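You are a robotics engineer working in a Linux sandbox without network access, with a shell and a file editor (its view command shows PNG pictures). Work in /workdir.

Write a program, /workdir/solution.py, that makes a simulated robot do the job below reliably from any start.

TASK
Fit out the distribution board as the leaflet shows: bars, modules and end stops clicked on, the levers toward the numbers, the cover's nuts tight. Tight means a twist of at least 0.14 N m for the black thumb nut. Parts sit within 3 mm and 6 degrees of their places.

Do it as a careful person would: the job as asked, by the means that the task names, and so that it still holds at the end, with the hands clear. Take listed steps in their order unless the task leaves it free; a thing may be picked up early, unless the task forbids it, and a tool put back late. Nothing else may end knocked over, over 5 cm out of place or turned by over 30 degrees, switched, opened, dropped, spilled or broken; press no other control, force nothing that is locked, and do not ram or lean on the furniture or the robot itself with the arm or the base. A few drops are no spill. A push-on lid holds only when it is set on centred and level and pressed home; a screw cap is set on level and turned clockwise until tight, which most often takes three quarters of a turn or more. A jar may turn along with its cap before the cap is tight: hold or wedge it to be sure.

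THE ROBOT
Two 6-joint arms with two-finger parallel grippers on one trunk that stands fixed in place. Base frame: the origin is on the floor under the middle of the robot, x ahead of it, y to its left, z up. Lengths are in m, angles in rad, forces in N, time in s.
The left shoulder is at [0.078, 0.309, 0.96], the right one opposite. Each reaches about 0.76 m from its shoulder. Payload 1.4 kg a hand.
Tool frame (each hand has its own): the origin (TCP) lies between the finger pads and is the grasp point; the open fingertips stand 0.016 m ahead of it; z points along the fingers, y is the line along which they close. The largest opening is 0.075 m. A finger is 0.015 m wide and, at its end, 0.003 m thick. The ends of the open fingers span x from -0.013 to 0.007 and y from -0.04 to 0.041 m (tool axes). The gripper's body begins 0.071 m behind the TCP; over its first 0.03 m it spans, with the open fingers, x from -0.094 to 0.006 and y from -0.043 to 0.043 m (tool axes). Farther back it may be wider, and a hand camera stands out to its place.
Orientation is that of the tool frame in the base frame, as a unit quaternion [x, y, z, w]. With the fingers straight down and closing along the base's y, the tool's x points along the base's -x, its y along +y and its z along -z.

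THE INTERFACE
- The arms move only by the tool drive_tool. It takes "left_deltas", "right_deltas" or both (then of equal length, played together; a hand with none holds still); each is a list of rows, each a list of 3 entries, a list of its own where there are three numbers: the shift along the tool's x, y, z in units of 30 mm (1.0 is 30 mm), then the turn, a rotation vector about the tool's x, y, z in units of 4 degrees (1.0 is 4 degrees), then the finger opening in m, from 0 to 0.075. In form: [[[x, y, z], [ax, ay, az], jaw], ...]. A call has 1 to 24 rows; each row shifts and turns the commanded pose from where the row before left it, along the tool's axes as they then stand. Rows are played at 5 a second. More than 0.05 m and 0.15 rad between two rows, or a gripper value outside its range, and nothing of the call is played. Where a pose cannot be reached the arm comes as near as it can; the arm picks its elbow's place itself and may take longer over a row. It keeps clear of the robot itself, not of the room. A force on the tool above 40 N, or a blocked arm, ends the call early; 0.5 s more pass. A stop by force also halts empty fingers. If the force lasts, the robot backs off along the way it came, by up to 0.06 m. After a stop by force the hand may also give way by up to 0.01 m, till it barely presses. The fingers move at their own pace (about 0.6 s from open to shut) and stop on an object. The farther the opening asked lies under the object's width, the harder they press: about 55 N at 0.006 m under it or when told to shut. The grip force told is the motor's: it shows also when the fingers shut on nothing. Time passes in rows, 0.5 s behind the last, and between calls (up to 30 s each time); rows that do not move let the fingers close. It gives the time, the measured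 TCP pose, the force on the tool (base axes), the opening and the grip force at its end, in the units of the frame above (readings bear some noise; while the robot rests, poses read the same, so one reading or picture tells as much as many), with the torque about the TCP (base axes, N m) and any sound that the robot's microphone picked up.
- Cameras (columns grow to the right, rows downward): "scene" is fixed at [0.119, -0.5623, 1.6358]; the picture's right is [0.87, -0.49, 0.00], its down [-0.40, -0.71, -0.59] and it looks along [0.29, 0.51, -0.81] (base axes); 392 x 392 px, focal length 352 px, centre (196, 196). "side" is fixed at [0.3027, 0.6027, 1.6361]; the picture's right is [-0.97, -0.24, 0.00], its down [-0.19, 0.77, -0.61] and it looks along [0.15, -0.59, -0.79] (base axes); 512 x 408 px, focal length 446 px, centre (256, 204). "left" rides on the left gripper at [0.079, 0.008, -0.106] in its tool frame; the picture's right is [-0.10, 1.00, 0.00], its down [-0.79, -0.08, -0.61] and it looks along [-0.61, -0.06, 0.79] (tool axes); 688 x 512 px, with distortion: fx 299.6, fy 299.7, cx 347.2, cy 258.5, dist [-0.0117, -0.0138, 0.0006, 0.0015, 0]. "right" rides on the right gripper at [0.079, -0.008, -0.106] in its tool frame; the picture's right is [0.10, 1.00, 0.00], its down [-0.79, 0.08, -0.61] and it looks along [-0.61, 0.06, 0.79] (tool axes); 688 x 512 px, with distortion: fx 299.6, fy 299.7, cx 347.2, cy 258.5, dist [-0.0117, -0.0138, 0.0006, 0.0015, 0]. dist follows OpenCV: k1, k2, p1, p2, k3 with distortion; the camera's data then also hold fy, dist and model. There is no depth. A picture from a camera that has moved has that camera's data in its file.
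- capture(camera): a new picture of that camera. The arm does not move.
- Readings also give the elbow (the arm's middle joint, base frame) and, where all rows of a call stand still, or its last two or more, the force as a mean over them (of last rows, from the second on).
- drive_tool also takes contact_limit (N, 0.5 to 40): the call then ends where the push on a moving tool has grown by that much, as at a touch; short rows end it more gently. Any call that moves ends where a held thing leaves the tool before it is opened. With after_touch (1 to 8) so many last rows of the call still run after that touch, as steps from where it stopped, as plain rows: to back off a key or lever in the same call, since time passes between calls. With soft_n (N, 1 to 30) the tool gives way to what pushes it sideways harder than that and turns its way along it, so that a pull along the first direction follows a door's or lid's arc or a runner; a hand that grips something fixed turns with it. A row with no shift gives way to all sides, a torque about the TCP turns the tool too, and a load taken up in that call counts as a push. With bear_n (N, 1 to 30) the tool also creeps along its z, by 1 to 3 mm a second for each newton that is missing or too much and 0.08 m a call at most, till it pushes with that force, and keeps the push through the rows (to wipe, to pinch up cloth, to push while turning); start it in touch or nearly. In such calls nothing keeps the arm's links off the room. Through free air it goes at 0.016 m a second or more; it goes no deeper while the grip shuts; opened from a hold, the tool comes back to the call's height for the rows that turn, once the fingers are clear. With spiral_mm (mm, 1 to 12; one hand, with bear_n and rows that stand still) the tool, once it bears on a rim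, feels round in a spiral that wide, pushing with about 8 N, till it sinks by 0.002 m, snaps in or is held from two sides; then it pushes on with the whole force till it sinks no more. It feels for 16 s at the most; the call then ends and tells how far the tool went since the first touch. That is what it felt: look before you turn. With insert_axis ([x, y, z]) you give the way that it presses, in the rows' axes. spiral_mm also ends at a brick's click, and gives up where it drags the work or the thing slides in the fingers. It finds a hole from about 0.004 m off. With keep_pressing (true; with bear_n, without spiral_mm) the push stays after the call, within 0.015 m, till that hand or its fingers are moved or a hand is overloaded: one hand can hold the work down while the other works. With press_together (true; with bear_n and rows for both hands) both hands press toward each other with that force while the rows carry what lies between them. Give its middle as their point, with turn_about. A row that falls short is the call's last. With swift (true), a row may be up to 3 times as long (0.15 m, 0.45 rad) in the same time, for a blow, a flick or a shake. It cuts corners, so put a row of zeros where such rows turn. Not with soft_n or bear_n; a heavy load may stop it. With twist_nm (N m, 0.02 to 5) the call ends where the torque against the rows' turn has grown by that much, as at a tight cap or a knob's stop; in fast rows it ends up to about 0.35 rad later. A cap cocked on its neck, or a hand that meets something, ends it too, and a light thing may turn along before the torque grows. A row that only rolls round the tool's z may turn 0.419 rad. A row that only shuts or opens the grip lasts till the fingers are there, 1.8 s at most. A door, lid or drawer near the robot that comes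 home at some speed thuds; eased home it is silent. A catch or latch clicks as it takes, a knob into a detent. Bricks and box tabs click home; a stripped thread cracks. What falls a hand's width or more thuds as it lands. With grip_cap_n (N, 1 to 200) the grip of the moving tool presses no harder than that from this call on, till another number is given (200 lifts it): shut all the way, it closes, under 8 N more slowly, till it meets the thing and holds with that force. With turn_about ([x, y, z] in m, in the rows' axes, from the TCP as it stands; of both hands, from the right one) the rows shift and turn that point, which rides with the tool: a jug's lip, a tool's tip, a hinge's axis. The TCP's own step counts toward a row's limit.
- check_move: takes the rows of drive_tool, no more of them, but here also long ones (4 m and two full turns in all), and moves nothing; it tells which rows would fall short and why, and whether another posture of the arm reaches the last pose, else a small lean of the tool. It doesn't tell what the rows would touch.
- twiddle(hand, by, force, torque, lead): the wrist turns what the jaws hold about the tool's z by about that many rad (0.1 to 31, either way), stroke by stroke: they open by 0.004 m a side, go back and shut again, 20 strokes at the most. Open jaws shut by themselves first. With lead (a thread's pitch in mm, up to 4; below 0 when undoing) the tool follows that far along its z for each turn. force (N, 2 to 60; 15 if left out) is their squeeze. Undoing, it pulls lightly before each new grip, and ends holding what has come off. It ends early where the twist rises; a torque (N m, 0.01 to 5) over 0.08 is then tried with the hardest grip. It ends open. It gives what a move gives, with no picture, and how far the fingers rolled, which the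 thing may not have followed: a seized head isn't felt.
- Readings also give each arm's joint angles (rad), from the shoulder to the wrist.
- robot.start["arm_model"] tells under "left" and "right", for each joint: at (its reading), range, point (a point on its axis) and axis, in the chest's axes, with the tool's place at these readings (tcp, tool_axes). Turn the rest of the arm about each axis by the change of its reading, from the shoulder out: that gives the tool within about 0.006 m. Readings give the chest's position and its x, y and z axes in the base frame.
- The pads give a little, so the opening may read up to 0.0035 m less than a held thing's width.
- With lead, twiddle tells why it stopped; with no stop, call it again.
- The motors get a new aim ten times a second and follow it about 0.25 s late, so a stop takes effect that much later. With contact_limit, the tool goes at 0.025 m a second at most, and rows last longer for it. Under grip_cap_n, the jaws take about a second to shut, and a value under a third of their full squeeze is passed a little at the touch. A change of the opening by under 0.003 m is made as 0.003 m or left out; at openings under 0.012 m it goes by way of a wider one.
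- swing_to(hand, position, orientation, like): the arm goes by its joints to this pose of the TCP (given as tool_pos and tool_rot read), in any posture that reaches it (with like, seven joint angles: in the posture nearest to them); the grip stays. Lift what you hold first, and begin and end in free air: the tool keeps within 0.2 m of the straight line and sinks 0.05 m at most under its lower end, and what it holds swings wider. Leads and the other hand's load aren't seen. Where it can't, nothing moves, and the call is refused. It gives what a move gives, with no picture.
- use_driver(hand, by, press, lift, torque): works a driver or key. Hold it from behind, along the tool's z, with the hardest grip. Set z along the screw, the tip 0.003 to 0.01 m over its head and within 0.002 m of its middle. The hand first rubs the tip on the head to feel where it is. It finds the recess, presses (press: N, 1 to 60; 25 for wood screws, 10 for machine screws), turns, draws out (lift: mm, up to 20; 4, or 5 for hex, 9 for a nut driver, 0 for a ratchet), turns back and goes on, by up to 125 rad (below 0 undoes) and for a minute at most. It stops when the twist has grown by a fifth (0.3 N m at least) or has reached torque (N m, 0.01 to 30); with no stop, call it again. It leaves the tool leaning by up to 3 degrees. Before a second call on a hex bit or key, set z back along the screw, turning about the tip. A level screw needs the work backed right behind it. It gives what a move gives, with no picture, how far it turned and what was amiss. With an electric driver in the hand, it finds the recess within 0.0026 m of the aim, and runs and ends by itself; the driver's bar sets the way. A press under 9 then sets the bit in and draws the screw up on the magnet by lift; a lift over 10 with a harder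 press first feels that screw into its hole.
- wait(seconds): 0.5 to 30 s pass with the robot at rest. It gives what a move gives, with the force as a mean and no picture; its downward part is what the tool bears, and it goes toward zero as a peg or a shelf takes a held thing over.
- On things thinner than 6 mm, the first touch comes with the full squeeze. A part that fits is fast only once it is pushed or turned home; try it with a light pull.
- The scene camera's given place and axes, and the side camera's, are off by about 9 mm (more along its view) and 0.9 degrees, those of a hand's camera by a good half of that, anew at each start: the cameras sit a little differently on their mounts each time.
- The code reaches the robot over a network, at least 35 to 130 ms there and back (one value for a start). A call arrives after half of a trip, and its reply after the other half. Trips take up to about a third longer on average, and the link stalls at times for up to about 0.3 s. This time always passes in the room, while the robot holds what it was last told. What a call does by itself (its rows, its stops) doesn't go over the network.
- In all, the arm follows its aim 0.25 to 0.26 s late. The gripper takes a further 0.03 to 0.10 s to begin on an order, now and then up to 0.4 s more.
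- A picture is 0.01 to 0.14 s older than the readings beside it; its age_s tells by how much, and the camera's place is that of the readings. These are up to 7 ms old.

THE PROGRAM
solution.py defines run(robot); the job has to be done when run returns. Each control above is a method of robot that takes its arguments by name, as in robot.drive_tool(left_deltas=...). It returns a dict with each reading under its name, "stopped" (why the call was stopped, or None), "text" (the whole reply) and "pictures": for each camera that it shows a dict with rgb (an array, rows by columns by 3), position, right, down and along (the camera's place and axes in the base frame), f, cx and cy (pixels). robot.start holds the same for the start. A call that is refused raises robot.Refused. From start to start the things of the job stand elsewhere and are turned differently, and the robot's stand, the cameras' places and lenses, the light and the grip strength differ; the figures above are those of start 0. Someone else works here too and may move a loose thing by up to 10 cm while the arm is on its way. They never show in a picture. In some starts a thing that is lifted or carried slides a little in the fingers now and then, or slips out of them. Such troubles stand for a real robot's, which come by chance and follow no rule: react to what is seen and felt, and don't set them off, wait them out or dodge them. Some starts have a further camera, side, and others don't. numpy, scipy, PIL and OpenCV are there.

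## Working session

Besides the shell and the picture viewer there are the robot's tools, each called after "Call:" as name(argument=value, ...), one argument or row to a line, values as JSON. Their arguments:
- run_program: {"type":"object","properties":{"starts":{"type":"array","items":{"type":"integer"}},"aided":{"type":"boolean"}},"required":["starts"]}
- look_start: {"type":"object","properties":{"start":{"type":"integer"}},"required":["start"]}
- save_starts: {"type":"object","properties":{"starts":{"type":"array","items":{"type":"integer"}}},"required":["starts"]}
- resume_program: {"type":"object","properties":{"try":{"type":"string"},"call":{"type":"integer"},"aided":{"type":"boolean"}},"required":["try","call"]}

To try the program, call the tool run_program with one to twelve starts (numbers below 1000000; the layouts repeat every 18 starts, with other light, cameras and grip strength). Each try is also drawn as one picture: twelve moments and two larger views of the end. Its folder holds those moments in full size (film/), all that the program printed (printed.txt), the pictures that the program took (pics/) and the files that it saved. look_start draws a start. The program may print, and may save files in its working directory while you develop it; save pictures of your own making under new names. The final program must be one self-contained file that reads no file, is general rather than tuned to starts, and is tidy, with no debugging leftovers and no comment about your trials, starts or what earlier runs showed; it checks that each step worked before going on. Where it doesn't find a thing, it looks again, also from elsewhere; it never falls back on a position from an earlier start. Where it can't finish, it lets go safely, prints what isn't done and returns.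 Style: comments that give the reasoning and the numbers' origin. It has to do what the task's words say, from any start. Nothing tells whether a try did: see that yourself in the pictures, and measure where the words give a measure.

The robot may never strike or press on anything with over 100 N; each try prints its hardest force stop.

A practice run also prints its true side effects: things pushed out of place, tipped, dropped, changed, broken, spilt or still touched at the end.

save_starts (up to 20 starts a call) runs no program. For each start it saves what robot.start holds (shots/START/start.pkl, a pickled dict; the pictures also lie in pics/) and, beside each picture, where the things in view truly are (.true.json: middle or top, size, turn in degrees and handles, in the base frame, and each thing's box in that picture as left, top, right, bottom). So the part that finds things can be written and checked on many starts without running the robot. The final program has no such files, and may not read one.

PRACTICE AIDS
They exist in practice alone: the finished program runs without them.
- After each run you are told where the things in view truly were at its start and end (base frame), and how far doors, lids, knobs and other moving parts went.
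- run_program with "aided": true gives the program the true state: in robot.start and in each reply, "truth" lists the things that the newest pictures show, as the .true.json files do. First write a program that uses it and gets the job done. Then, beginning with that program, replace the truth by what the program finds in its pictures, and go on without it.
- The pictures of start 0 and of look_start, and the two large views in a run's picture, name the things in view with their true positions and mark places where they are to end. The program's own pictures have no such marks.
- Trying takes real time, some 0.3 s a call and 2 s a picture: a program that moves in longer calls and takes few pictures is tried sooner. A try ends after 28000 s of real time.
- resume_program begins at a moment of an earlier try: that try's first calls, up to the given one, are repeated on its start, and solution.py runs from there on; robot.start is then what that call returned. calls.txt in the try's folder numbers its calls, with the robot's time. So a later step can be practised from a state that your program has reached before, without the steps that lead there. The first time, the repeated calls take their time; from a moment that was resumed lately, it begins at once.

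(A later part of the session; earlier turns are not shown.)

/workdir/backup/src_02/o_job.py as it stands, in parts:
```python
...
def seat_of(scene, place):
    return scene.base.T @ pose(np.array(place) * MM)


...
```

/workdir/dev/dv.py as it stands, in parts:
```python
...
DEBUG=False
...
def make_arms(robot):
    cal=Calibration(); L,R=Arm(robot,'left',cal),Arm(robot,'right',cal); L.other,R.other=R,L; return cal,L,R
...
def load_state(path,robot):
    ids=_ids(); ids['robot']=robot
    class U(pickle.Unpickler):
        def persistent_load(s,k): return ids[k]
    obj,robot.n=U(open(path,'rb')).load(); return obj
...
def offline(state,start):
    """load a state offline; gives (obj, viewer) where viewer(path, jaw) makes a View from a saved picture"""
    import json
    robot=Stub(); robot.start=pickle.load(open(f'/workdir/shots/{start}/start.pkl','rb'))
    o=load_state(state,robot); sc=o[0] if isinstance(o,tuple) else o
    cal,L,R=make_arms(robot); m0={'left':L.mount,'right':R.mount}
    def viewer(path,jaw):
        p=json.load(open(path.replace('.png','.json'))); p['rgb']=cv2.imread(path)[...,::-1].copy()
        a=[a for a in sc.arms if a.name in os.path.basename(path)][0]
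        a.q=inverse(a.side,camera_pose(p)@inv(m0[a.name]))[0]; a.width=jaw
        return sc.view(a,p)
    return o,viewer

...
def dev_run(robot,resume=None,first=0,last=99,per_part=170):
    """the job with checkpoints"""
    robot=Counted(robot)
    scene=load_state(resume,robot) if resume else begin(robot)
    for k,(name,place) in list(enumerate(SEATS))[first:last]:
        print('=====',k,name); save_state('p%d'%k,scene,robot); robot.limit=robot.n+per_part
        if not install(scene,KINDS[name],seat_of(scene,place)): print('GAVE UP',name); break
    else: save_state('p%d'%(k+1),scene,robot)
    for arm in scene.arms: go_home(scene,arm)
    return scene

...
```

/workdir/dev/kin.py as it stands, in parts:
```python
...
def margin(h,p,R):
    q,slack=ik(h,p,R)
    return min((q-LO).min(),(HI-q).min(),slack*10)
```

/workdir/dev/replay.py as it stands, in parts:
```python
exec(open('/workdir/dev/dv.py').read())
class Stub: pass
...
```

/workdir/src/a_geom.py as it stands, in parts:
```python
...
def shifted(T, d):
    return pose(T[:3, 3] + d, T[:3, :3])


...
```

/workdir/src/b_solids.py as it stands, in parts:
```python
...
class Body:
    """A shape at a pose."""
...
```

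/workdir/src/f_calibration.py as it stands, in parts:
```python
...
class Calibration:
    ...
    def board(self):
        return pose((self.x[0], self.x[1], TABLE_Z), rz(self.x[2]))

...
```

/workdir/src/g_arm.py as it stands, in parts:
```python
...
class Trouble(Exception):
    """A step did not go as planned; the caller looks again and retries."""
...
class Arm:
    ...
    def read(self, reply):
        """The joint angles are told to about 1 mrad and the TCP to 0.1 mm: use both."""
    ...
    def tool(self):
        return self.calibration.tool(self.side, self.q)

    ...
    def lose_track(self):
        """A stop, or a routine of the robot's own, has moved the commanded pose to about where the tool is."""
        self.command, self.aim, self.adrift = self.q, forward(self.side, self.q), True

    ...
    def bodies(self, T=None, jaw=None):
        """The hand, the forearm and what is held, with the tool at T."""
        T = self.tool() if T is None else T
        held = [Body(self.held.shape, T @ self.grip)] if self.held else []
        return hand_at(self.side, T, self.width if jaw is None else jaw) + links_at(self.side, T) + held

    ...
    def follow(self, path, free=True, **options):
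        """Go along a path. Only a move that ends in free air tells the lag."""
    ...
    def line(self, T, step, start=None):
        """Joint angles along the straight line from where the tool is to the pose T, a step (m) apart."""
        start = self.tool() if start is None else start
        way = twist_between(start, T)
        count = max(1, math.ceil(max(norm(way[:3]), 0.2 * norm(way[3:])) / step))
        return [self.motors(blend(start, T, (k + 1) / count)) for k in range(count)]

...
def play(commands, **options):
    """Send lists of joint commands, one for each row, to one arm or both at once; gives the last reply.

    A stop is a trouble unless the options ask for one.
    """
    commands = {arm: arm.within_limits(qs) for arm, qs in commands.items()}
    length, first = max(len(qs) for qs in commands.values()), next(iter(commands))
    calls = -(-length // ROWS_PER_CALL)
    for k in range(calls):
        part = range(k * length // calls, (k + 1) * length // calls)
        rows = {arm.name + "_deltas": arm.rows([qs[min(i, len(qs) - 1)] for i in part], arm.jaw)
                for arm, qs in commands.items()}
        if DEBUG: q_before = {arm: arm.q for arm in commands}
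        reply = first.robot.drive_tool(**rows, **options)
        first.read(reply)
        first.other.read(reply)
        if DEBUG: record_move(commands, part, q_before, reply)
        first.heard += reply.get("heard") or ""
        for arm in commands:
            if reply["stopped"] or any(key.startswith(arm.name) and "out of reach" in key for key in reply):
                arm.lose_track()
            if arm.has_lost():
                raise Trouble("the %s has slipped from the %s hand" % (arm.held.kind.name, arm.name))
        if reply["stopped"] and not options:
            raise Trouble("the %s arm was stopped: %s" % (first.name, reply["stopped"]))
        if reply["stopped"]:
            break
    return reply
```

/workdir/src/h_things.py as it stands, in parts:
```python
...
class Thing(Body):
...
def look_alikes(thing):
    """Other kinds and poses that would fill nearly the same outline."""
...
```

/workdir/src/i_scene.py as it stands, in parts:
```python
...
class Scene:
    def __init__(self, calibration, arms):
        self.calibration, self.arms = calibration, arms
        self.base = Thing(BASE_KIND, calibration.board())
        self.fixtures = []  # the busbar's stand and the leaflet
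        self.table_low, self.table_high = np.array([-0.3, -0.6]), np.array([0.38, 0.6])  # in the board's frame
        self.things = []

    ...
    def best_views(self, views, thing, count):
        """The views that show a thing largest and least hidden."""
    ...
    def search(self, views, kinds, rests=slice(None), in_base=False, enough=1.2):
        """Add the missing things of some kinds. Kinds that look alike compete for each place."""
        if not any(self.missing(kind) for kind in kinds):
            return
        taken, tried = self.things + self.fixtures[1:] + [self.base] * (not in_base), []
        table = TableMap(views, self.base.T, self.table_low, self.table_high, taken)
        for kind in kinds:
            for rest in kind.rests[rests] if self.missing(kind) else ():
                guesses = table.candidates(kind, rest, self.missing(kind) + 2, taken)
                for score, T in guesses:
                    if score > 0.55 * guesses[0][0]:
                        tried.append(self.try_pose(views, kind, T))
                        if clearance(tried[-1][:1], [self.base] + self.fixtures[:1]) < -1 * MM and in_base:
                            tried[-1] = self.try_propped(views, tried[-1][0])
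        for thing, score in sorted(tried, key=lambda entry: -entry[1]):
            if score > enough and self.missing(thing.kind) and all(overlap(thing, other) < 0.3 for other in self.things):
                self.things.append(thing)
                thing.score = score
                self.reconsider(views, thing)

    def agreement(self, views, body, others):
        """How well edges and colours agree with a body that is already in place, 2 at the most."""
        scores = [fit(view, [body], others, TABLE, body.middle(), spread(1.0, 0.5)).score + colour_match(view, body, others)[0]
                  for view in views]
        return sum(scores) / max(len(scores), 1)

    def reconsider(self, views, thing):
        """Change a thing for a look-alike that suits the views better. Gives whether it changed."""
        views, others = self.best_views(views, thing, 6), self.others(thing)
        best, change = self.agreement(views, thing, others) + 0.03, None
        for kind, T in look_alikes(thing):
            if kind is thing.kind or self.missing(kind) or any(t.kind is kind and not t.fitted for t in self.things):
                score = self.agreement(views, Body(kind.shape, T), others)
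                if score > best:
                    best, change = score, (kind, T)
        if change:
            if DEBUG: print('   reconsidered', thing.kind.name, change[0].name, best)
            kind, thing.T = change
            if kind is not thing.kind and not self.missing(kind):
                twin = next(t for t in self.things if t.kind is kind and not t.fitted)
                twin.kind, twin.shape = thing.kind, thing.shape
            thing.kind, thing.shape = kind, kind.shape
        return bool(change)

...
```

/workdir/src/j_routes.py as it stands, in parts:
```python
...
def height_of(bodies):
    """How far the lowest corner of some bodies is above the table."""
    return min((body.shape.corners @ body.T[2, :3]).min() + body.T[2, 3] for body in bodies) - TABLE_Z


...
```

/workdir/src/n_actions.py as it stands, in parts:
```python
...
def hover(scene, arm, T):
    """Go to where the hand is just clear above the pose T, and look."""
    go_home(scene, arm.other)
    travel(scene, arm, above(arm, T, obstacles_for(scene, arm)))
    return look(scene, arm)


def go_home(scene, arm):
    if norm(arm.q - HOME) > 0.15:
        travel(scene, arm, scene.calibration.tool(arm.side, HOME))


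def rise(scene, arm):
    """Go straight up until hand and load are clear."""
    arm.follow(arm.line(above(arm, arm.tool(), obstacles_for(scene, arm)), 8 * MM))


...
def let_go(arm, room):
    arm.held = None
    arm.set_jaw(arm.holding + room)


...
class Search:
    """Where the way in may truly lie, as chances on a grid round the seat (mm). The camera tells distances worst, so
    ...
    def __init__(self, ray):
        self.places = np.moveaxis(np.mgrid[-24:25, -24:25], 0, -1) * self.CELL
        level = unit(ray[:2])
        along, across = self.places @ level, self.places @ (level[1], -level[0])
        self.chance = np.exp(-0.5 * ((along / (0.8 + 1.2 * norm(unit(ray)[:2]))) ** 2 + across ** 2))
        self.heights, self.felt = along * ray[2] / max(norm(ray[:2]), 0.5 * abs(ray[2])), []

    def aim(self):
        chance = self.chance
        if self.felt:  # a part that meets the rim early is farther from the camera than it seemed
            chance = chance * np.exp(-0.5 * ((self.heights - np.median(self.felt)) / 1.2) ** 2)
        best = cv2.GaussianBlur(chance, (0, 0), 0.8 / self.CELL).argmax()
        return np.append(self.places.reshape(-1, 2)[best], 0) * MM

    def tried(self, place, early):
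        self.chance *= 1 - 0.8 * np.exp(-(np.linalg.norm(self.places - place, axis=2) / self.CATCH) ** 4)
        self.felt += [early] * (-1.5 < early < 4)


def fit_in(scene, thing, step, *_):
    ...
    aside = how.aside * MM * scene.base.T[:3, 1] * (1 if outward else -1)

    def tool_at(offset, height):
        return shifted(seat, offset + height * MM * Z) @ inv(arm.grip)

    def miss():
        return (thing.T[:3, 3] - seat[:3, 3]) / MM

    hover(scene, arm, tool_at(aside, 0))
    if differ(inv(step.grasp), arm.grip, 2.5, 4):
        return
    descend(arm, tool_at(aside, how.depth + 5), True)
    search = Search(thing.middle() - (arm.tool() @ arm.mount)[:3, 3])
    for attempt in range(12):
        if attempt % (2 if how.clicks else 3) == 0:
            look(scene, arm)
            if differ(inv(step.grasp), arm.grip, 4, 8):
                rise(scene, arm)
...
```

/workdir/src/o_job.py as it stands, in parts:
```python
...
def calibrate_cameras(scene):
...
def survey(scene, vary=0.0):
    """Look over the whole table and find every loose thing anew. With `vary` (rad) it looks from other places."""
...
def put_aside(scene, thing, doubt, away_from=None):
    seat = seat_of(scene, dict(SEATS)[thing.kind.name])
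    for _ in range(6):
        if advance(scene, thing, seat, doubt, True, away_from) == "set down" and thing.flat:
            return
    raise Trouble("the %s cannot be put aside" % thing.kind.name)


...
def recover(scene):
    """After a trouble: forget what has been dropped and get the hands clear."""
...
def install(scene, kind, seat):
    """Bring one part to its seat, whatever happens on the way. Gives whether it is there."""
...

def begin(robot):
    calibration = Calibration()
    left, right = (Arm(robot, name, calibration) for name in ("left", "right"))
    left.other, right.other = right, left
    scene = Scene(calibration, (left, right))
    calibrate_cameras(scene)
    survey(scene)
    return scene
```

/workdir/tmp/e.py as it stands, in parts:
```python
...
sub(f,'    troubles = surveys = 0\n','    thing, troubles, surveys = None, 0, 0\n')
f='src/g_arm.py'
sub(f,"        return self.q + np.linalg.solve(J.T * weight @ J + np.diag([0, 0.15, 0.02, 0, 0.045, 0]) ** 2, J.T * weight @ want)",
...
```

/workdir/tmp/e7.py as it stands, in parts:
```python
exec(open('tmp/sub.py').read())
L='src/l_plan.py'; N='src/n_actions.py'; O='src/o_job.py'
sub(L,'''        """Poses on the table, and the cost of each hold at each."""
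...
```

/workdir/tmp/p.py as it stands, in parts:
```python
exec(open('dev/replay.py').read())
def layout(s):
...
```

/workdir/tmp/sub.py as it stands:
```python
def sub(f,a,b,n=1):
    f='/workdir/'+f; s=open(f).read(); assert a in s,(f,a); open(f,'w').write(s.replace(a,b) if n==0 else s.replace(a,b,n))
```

```bash
cd /workdir; cat > tmp/e8.py <<'EOF'
exec(open('tmp/sub.py').read())
I='src/i_scene.py'; N='src/n_actions.py'; O='src/o_job.py'; G='src/g_arm.py'
sub(I,"                self.reconsider(views, thing)\n","                self.reconsider(self.best_views(views, thing, 6), thing, 0.03)\n")
sub(I,'''    def reconsider(self, views, thing):
        """Change a thing for a look-alike that suits the views better. Gives whether it changed."""
        views, others = self.best_views(views, thing, 6), self.others(thing)
        best, change = self.agreement(views, thing, others) + 0.03, None
''','''    def reconsider(self, views, thing, margin):
        """Change a thing for a look-alike that suits the views better by a margin. Gives whether it changed."""
        others = self.others(thing)
        best, change = self.agreement(views, thing, others) + margin, None
        if DEBUG and len(views) == 1 and look_alikes(thing): print('   * alike %s %.2f' % (thing.kind.name, best - margin), *['%s %.2f' % (kind.name[:3], self.agreement(views, Body(kind.shape, T), others)) for kind, T in look_alikes(thing)])
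''')
sub(N,'''    hover(scene, arm, tool_at(aside, 0))
    if differ''','''    # What has clicked on cannot be taken off again, so this is the time to make sure of its colour and its way round.
    if scene.reconsider([hover(scene, arm, tool_at(aside, 0))], thing, 0.15):
        arm.grip = arm.first_grip = inv(arm.tool()) @ thing.T
        return
    if differ''')
sub(G,'''        reply = first.robot.drive_tool(**rows, **options)
''','''        try:
            reply = first.robot.drive_tool(**rows, **options)
        except first.robot.Refused as reason:
            for arm in commands:
                arm.lose_track()
            raise Trouble("a move was refused: %s" % reason) from None
''')
s=open(O).read()
s=s[:s.index('def begin(robot)')]+'''def begin(scene):
    """Get to know the cameras, the arms and the table. Gives whether that worked."""
    for attempt in range(4):
        try:
            calibrate_cameras(scene)
            survey(scene, min(0.08 * attempt, 0.16))
            return True
        except Trouble as trouble:
            print("looking round: %s" % trouble)
    return False


def leave(scene):
    """Put down whatever is still in a hand, and take the hands away."""
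    for arm in scene.arms:
        for doubt in (0.0, 0.5, 1.0):
            try:
                if arm.held:
                    put_aside(scene, arm.held, doubt)
                go_home(scene, arm)
            except Trouble as trouble:
                print("leaving: %s" % trouble)
                recover(scene)
        if arm.held:  # no set-down could be planned: lower it until it touches
            with contextlib.suppress(Trouble):
                arm.follow(arm.line(shifted(arm.tool(), -(height_of(arm.bodies()) + 3 * MM) * Z), 8 * MM), False, contact_limit=12)
                let_go(arm, JAW_ROOM)
                rise(scene, arm)


def run(robot):
    scene, to_do = Scene(robot), list(SEATS)
    if begin(scene):
        while to_do and install(scene, KINDS[to_do[0][0]], seat_of(scene, to_do[0][1])):
            to_do.pop(0)
    leave(scene)
    print("Not done: %s." % ", ".join(name for name, _ in to_do) if to_do else "The board is fitted out and closed.")
'''
open(O,'w').write(s)
sub(I,'''    def __init__(self, calibration, arms):
        self.calibration, self.arms = calibration, arms
        self.base = Thing(BASE_KIND, calibration.board())
''','''    def __init__(self, robot):
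        self.calibration = Calibration()
        left, right = self.arms = [Arm(robot, name, self.calibration) for name in ("left", "right")]
        left.other, right.other = right, left
        self.base = Thing(BASE_KIND, self.calibration.board())
''')
sub('dev/dv.py',"scene=load_state(resume,robot) if resume else begin(robot)","scene=load_state(resume,robot) if resume else Scene(robot)\n    if not resume and not begin(scene): return")
sub('dev/dv.py',"    for arm in scene.arms: go_home(scene,arm)\n    return scene","    robot.limit=robot.n+60; leave(scene); print('END t=%.0f calls %d'%(robot.t,robot.n))\n    return scene")
sub('dev/replay.py',"cal,L,R=make_arms(robot)\n    sc=Scene(cal,(L,R)); views=[]","sc=Scene(robot); L,R=sc.arms; views=[]")
EOF
python tmp/e8.py; cat > solution.py <<EOF
$(cat dev/head.txt)
lib.DEBUG=1
@logged
def run(robot): dev_run(robot,per_part=220)
EOF
python - <<'EOF'
exec(open('/workdir/dev/head.txt').read())
print(Search(np.array([0,-.08,-.04])).aim())
S=Search(np.array([0,-.08,-.04]))
for k in range(8):
    a=S.aim()[:2]/MM; print(a); S.tried(a,2.5)
EOF
python -m pyflakes --version; df -h /workdir | tail -1; du -sh runs
```

```text
[0. 0. 0.]
[0. 0.]
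[0.   2.25]
[0.   1.75]
[0.  3.5]
[-1.25  1.5 ]
[1.25 1.5 ]
[-1.   3.5]
[1.25 3.25]
/dev/vda        252G  3.0G   79G   4% /
1.4G	runs
python3.13: No module named pyflakes
```

```bash
cd /workdir; ls; ls runs | tail -5; cat solution.py; cat dev/head.txt; wc -l src/*.py; df -h /workdir | tail -1; free -m
```

```text
backup
dev
lst.py
lst2.py
pics
runs
shots
solution.py
src
start0
tmp
up.py
038_start2
038_start6
038_start8
038_start9
039_start8
import sys; sys.path.insert(0,'/workdir/dev'); import build; lib=build.load(); globals().update({k:v for k,v in vars(lib).items() if not k.startswith('__')})
lib.DEBUG=1
@logged
def run(robot): dev_run(robot,per_part=220)
import sys; sys.path.insert(0,'/workdir/dev'); import build; lib=build.load(); globals().update({k:v for k,v in vars(lib).items() if not k.startswith('__')})
   109 src/a_geom.py
   144 src/b_solids.py
   116 src/c_models.py
   306 src/d_vision.py
    91 src/e_kinematics.py
   113 src/f_calibration.py
   244 src/g_arm.py
   176 src/h_things.py
   281 src/i_scene.py
    65 src/j_routes.py
    55 src/k_grasps.py
   340 src/l_plan.py
    13 src/m_seats.py
   362 src/n_actions.py
   170 src/o_job.py
  2585 total
/dev/vda        252G  3.0G   79G   4% /
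               total        used        free      shared  buff/cache   available
Mem:            3984         341        3503          13         366        3643
Swap:              0           0           0
```

```bash
cd /workdir; cat dev/dv.py; cat dev/build.py; cat dev/show_log.py
```

```text
"""development helpers"""
import sys,pickle,glob,os,time
for _f in sorted(glob.glob('/workdir/src/[a-y]_*.py')): exec(compile(open(_f).read(),_f,'exec'))
DEBUG=False
np.set_printoptions(precision=3,suppress=True,linewidth=170)
def cam_pose(p): 
    U,_,V=np.linalg.svd(np.column_stack([p['right'],p['down'],p['along']])); return pose(p['position'],U@V)
def grid(ims,n):
    ims=list(ims); h=max(i.shape[0] for i in ims); w=max(i.shape[1] for i in ims)
    ims=[cv2.copyMakeBorder(i,0,h-i.shape[0],0,w-i.shape[1],0) for i in ims]
    while len(ims)%n: ims.append(np.zeros_like(ims[0]))
    return np.vstack([np.hstack(ims[i:i+n]) for i in range(0,len(ims),n)])
def overlay(view,bodies,others,table,size=None,s=2,label='',pad=25,gamma=1.0,full=False):
    es=[Edges(view,[b],[o for o in list(bodies)+list(others) if o is not b],table,limit=3000) for b in bodies]
    uv=np.vstack([view.project(e.P) for e in es])
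    x0=y0=0; x1,y1=view.size
    if len(uv) and not full:
        x0,y0=np.maximum(uv.min(0)-pad,0).astype(int); x1,y1=np.minimum(uv.max(0)+pad,view.size).astype(int)
    if size: s=min(size[0]/(x1-x0),size[1]/(y1-y0))
    im=np.ascontiguousarray(view.rgb[y0:y1,x0:x1,::-1])
    if gamma!=1: im=(255*(im/255.)**gamma).astype('u1')
    im=cv2.resize(im,None,fx=s,fy=s,interpolation=cv2.INTER_CUBIC)
    for e in es:
        if not len(e): continue
        uv,n,_=e.in_picture(view,e.P)
        for u,m in zip(uv,n):
            c=(u-[x0,y0]+0.5)*s-0.5; t=np.array([-m[1],m[0]])*2
            cv2.line(im,tuple(np.round((c-t)*16).astype(int)),tuple(np.round((c+t)*16).astype(int)),(255,0,255),1,cv2.LINE_AA,4)
    im=np.ascontiguousarray(im[::-1,::-1]); cv2.putText(im,label,(3,14),0,0.5,(0,255,255),1); return im
def rectify(view,T,xr,yr,z,res,grid_mm=10):
    """picture on plane z of frame T; X up, Y left (mm)"""
    xs=np.arange(xr[1],xr[0],-res); ys=np.arange(yr[1],yr[0],-res)
    P=np.stack(np.broadcast_arrays(xs[:,None],ys[None,:],float(z)),-1)*MM
    uv=view.project(apply(T,P)).astype('f4'); im=cv2.remap(np.ascontiguousarray(view.rgb[...,::-1]),uv[...,0],uv[...,1],cv2.INTER_CUBIC)
    if grid_mm:
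      for x in range(int(np.ceil(xr[0]/grid_mm))*grid_mm,int(xr[1]),grid_mm):
        cv2.putText(im,str(x),(0,int((xr[1]-x)/res)+4),0,0.35,(0,255,255))
        for y in range(int(np.ceil(yr[0]/grid_mm))*grid_mm,int(yr[1]),grid_mm): cv2.circle(im,(int(round((yr[1]-y)/res)),int(round((xr[1]-x)/res))),1,(255,0,255),-1)
      for y in range(int(np.ceil(yr[0]/grid_mm))*grid_mm,int(yr[1]),grid_mm): cv2.putText(im,str(y),(int((yr[1]-y)/res)-8,10),0,0.35,(0,255,255))
    return im
def refit_planes(shape,items,table,fixed=(),iters=4,sig=1.5,verbose=True,ps=0.01):
    """items: (view, T, others). Free offsets of all planes, with per-view poses. Prints changes."""
    nP=len(shape.planes); d=np.zeros(nP); tw=np.zeros((len(items),6))
    E=[Edges(v,[Body(shape,T)],o,(table if table is not None else T),limit=3000) for v,T,o in items]
    for it in range(iters):
        span=[4,3,2.5,2,2,2][it]; N=nP+6*len(items); rows=[];res=[];ws=[]
        for k,((v,T,o),e) in enumerate(zip(items,E)):
            src=shape.source[e.index]; i1=shape.first[src[:,0]]+src[:,1]; i2=shape.first[src[:,0]]+src[:,2]
            A=np.stack([shape.planes[i1,:3],shape.planes[i2,:3]],1).astype(float); Ai=T[:3,:3]@np.linalg.pinv(A)
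            P=e.P+Ai[:,:,0]*d[i1,None]+Ai[:,:,1]*d[i2,None]; P=apply(twisted(np.eye(4),tw[k],T[:3,3]),P)
            off,found,gain=e.measure(v,P,span); J=np.zeros((len(P),N)); r=np.arange(len(P))
            J[r,i1]=np.einsum('ij,ij->i',Ai[:,:,0],e.side)*gain; J[r,i2]=np.einsum('ij,ij->i',Ai[:,:,1],e.side)*gain
            J[:,nP+6*k:nP+6*k+6]=np.hstack([e.side,np.cross(P-T[:3,3],e.side)])*gain[:,None]
            rows.append(J); res.append(off); ws.append(found**2*e.weight*4)
        J=np.vstack(rows); r=np.concatenate(res); w0=np.concatenate(ws)
        pr=np.r_[np.full(nP,1/(sig*MM)**2),np.tile([1/ps**2]*3+[1/.03**2]*3,len(items))]
        for k,s in enumerate(shape.solids):
            sl=slice(shape.first[k],shape.first[k]+len(s.planes))
            if s.print_only: pr[sl][np.abs(s.planes[:,2])>.9]=1e10
        for k,n in fixed:
            s=shape.solids[k]; pr[shape.first[k]:shape.first[k]+len(s.planes)][np.abs(s.planes[:,:3]@n)>.9]=1e11
        x=np.r_[d,tw.ravel()]; st=np.zeros(N)
        for _ in range(4):
            w=w0/(1+((r-J@st)/(0.35*span))**2)**2; H=J.T@(J*w[:,None])+np.diag(pr); st=np.linalg.solve(H,J.T@(w*r)-pr*x)
        x+=st; d=x[:nP]; tw=x[nP:].reshape(-1,6)
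    sd=np.sqrt(np.diag(np.linalg.inv(H)))[:nP]; names=list(COLOURS)
    for k,s in enumerate(shape.solids):
        if s.smooth and len(s.planes)>8:
            sl=slice(shape.first[k],shape.first[k]+len(s.planes)); n=s.planes[:,:3]; m=np.abs(n[:,2])<.5
            W=1/sd[sl][m]; c=np.linalg.lstsq(np.c_[n[m,:2],np.ones(m.sum())]*W[:,None],d[sl][m]*W,rcond=None)[0]
            top=np.argmax(n[:,2]); print(k,names[s.paint],'rod centre',np.round((s.corners.mean(0)[:2]+c[:2])*1e3,1),'dr %.1f'%(c[2]*1e3),'top %.1f'%((s.corners[:,2].max()+d[sl][top])*1e3)); continue
        out=[]
        for ax in range(3):
            for sg in(-1,1):
                j=np.argmax(s.planes[:,ax]*sg); g=shape.first[k]+j
                out.append(('%6.1f'%(sg*(-s.planes[j,3]+d[g])*1e3))+('?' if sd[g]>0.6*MM else ' '))
        print('%2d %-8s'%(k,names[s.paint]),'x',out[0],out[1],'y',out[2],out[3],'z',out[4],out[5])
    return [twisted(T,t) for (v,T,o),t in zip(items,tw)]
def logged(fn):
    import traceback
    def run(robot):
        sys.stdout=open('log.txt','w',buffering=1); t0=time.time()
        try: fn(robot)
        except Exception: traceback.print_exc(file=sys.stdout); sys.__stdout__.write('EXC\n')
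        print('wall %.0f cpu %.0f'%(time.time()-t0,time.process_time()))
    return run
def make_arms(robot):
    cal=Calibration(); L,R=Arm(robot,'left',cal),Arm(robot,'right',cal); L.other,R.other=R,L; return cal,L,R
class Counted:
    """robot wrapper that counts calls and logs them"""
    def __init__(s,robot,n=0): s.__dict__.update(robot=robot,n=n,verbose=False,t=0)
    def __getattr__(s,k):
        v=getattr(s.robot,k)
        if not callable(v) or k=='Refused': return v
        def f(**kw):
            if s.n>s.__dict__.get('limit',1e9): raise Watchdog()
            s.n+=1; r=v(**kw); s.t=r.get('time_s',s.t); s.truth=r.get('truth',s.__dict__.get('truth'))
            extra={x:r[x] for x in r if not x.startswith(('left_','right_','chest','left joints allow','right joints allow','taken')) and x not in('time_s','text','pictures','stopped','truth','stops so far')}
            if extra or r.get('stopped'): print('   [call %d %s]'%(s.n,k),r.get('stopped'),extra)
            return r
        return f
def _ids():
    d={'kind:'+k:v for k,v in KINDS.items()}; d.update({'shape:'+k:v.shape for k,v in KINDS.items()}); d.update(basekind=BASE_KIND,base=BASE,rest=REST); return d
def save_state(name,obj,robot):
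    ids={id(v):k for k,v in _ids().items()}; ids[id(robot)]='robot'
    class P(pickle.Pickler):
        def persistent_id(s,o): return ids.get(id(o))
    P(open(name+'.state','wb')).dump((obj,robot.n)); print('STATE',name,'at call',robot.n,'t',robot.t)
def load_state(path,robot):
    ids=_ids(); ids['robot']=robot
    class U(pickle.Unpickler):
        def persistent_load(s,k): return ids[k]
    obj,robot.n=U(open(path,'rb')).load(); return obj
class Stub: pass
def offline(state,start):
    """load a state offline; gives (obj, viewer) where viewer(path, jaw) makes a View from a saved picture"""
    import json
    robot=Stub(); robot.start=pickle.load(open(f'/workdir/shots/{start}/start.pkl','rb'))
    o=load_state(state,robot); sc=o[0] if isinstance(o,tuple) else o
    cal,L,R=make_arms(robot); m0={'left':L.mount,'right':R.mount}
    def viewer(path,jaw):
        p=json.load(open(path.replace('.png','.json'))); p['rgb']=cv2.imread(path)[...,::-1].copy()
        a=[a for a in sc.arms if a.name in os.path.basename(path)][0]
        a.q=inverse(a.side,camera_pose(p)@inv(m0[a.name]))[0]; a.width=jaw
        return sc.view(a,p)
    return o,viewer

def where(arm,S):
    d=inv(S)@arm.tool()@arm.grip; tr=[np.array(t['centre']) for t in arm.robot.__dict__.get('truth') or [] if arm.held and arm.held.kind.name.split()[-1] in t['name']]; tr=min(tr,key=lambda c:norm(c-arm.held.middle())) if tr else ''
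    return 'off %s turn %s F %s w %.1f %s'%((d[:3,3]/MM).round(1),(rotvec(d[:3,:3])/DEG).round(1),arm.force,arm.width/MM,tr)
def show_steps(steps):
    return ' '.join('%s%s%d/%d'%(x.verb[:2],x.arm.name[0].upper(),round(np.degrees(np.arccos(np.clip(-(x.T@x.grasp@leaning(x.lean))[2,2],-1,1)))),round(x.width/MM))+'!'*bool(x.room<.01)+('~%d'%round(x.lean/DEG) if x.lean else '') for x in steps)
def debug_picture(scene,view):
    """remember the believed state with each picture, to draw overlays offline"""
    n=view.arm.robot.n
    st=dict(n=n,arm=view.arm.name,T=view.T,f=view.f,centre=view.centre,k=view.k,base=scene.base.T,things=[(t.kind.name,t.T,t.fitted,t.flat) for t in scene.things],hand=[b.T for b in view.hand],stand=[f.T for f in scene.fixtures],jpg=cv2.imencode('.jpg',view.rgb[...,::-1],[1,95])[1])
    pickle.dump(st,open('looks.pkl','ab')); print('   [look %d %s]'%(n,view.arm.name))
def dev_run(robot,resume=None,first=0,last=99,per_part=170):
    """the job with checkpoints"""
    robot=Counted(robot)
    scene=load_state(resume,robot) if resume else Scene(robot)
    if not resume and not begin(scene): return
    for k,(name,place) in list(enumerate(SEATS))[first:last]:
        print('=====',k,name); save_state('p%d'%k,scene,robot); robot.limit=robot.n+per_part
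        if not install(scene,KINDS[name],seat_of(scene,place)): print('GAVE UP',name); break
    else: save_state('p%d'%(k+1),scene,robot)
    robot.limit=robot.n+60; leave(scene); print('END t=%.0f calls %d'%(robot.t,robot.n))
    return scene

def grip_change(a,b):
    d=b@inv(a); return '%s%s'%(((apply(d,PAD)-PAD)/MM).round(1),(rotvec(d[:3,:3])/DEG).round(1))
def record_move(commands,part,q_before,reply):
    import inspect
    who=[f.function for f in inspect.stack(0)[2:5]]
    for a,qs in commands.items():
        pickle.dump(dict(n=a.robot.n,side=a.side,before=q_before[a],cmds=[qs[min(i,len(qs)-1)] for i in part],after=a.q,who=who,x=a.lag.x.copy(),held=a.held and a.held.kind.name,force=a.force,torque=a.torque,stopped=reply['stopped'],t=reply['time_s']),open('moves.pkl','ab'))
class Watchdog(Exception): pass

def truth_of(arm,thing,word,T=None):
    """true centre of the nearest thing with that word in its name, minus the believed one; board axes via the cover"""
    tr=arm.robot.__dict__.get('truth') or []
    c=[np.array(t['centre']) for t in tr if word in t['name']]
    return min(c,key=lambda x:norm(x-thing.middle())) if c else None

def strip_test(arm,nut):
    arm.set_jaw(0.005,grip_cap_n=200)
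    for k in range(3):
        tools=[twisted(arm.tool(),np.r_[0,0,0,0,0,-k*4*DEG],nut.middle()) for k in range(1,5)]
        try: arm.follow([arm.motors(T) for T in tools],free=False)
        except Trouble as e: print('   *',e); break
        print('   * full grip twist %.2f'%(arm.torque+cross(arm.tool()[:3,3]-nut.middle(),arm.force))[2],[t['yaw'] for t in arm.robot.truth or [] if 'nut' in t['name']])
"""concatenate src into dev/lib.py (with dev helpers) and import it"""
import glob,sys,os,importlib.util
def source(): return ''.join(open(f).read() for f in sorted(glob.glob('/workdir/src/[a-y]_*.py')))
def load():
    import types
    m=types.ModuleType('lib'); sys.modules['lib']=m
    for f in ('dv',): exec(compile(open('/workdir/dev/%s.py'%f).read(),'/workdir/dev/%s.py'%f,'exec'),m.__dict__)
    return m
"""python dev/show_log.py RUN [from-part [to-part]] [v]: a short form of the log"""
import sys,glob,re
a=sys.argv[1:]; v='v' in a; n=[int(x) for x in a[1:] if x.isdigit()]
for f in sorted(glob.glob('/workdir/runs/%s*/log.txt'%a[0])):
    k=-1; print('###',f.split('/')[3]); look=''
    for l in open(f):
        l=l.rstrip()
        if l.startswith('====='): k=int(l.split()[1])
        if n and (k<n[0] or len(n)>1 and k>n[1]) or l.startswith('STATE'): continue
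        if l.startswith('   [look'): look=l.split()[1]; continue
        if not v:
            if l.startswith(('   anchor','  ')) and not l.startswith(('   settle','   hover','   lowered','   pressed','   rests','   [call','  missing','   recons','  File','    ','   *')):
                m=re.search(r'edges ([\d.]+)/\d+ colours ([\d.]+)',l)
                if not m or float(m[1])+float(m[2])>1.05: continue
            if "'heard': 'snap'" in l: continue
        try: print(look.rjust(4),re.sub(r' +',' ',l).replace('[ ','[')[:170],flush=True)
        except BrokenPipeError: import os; os._exit(0)
```

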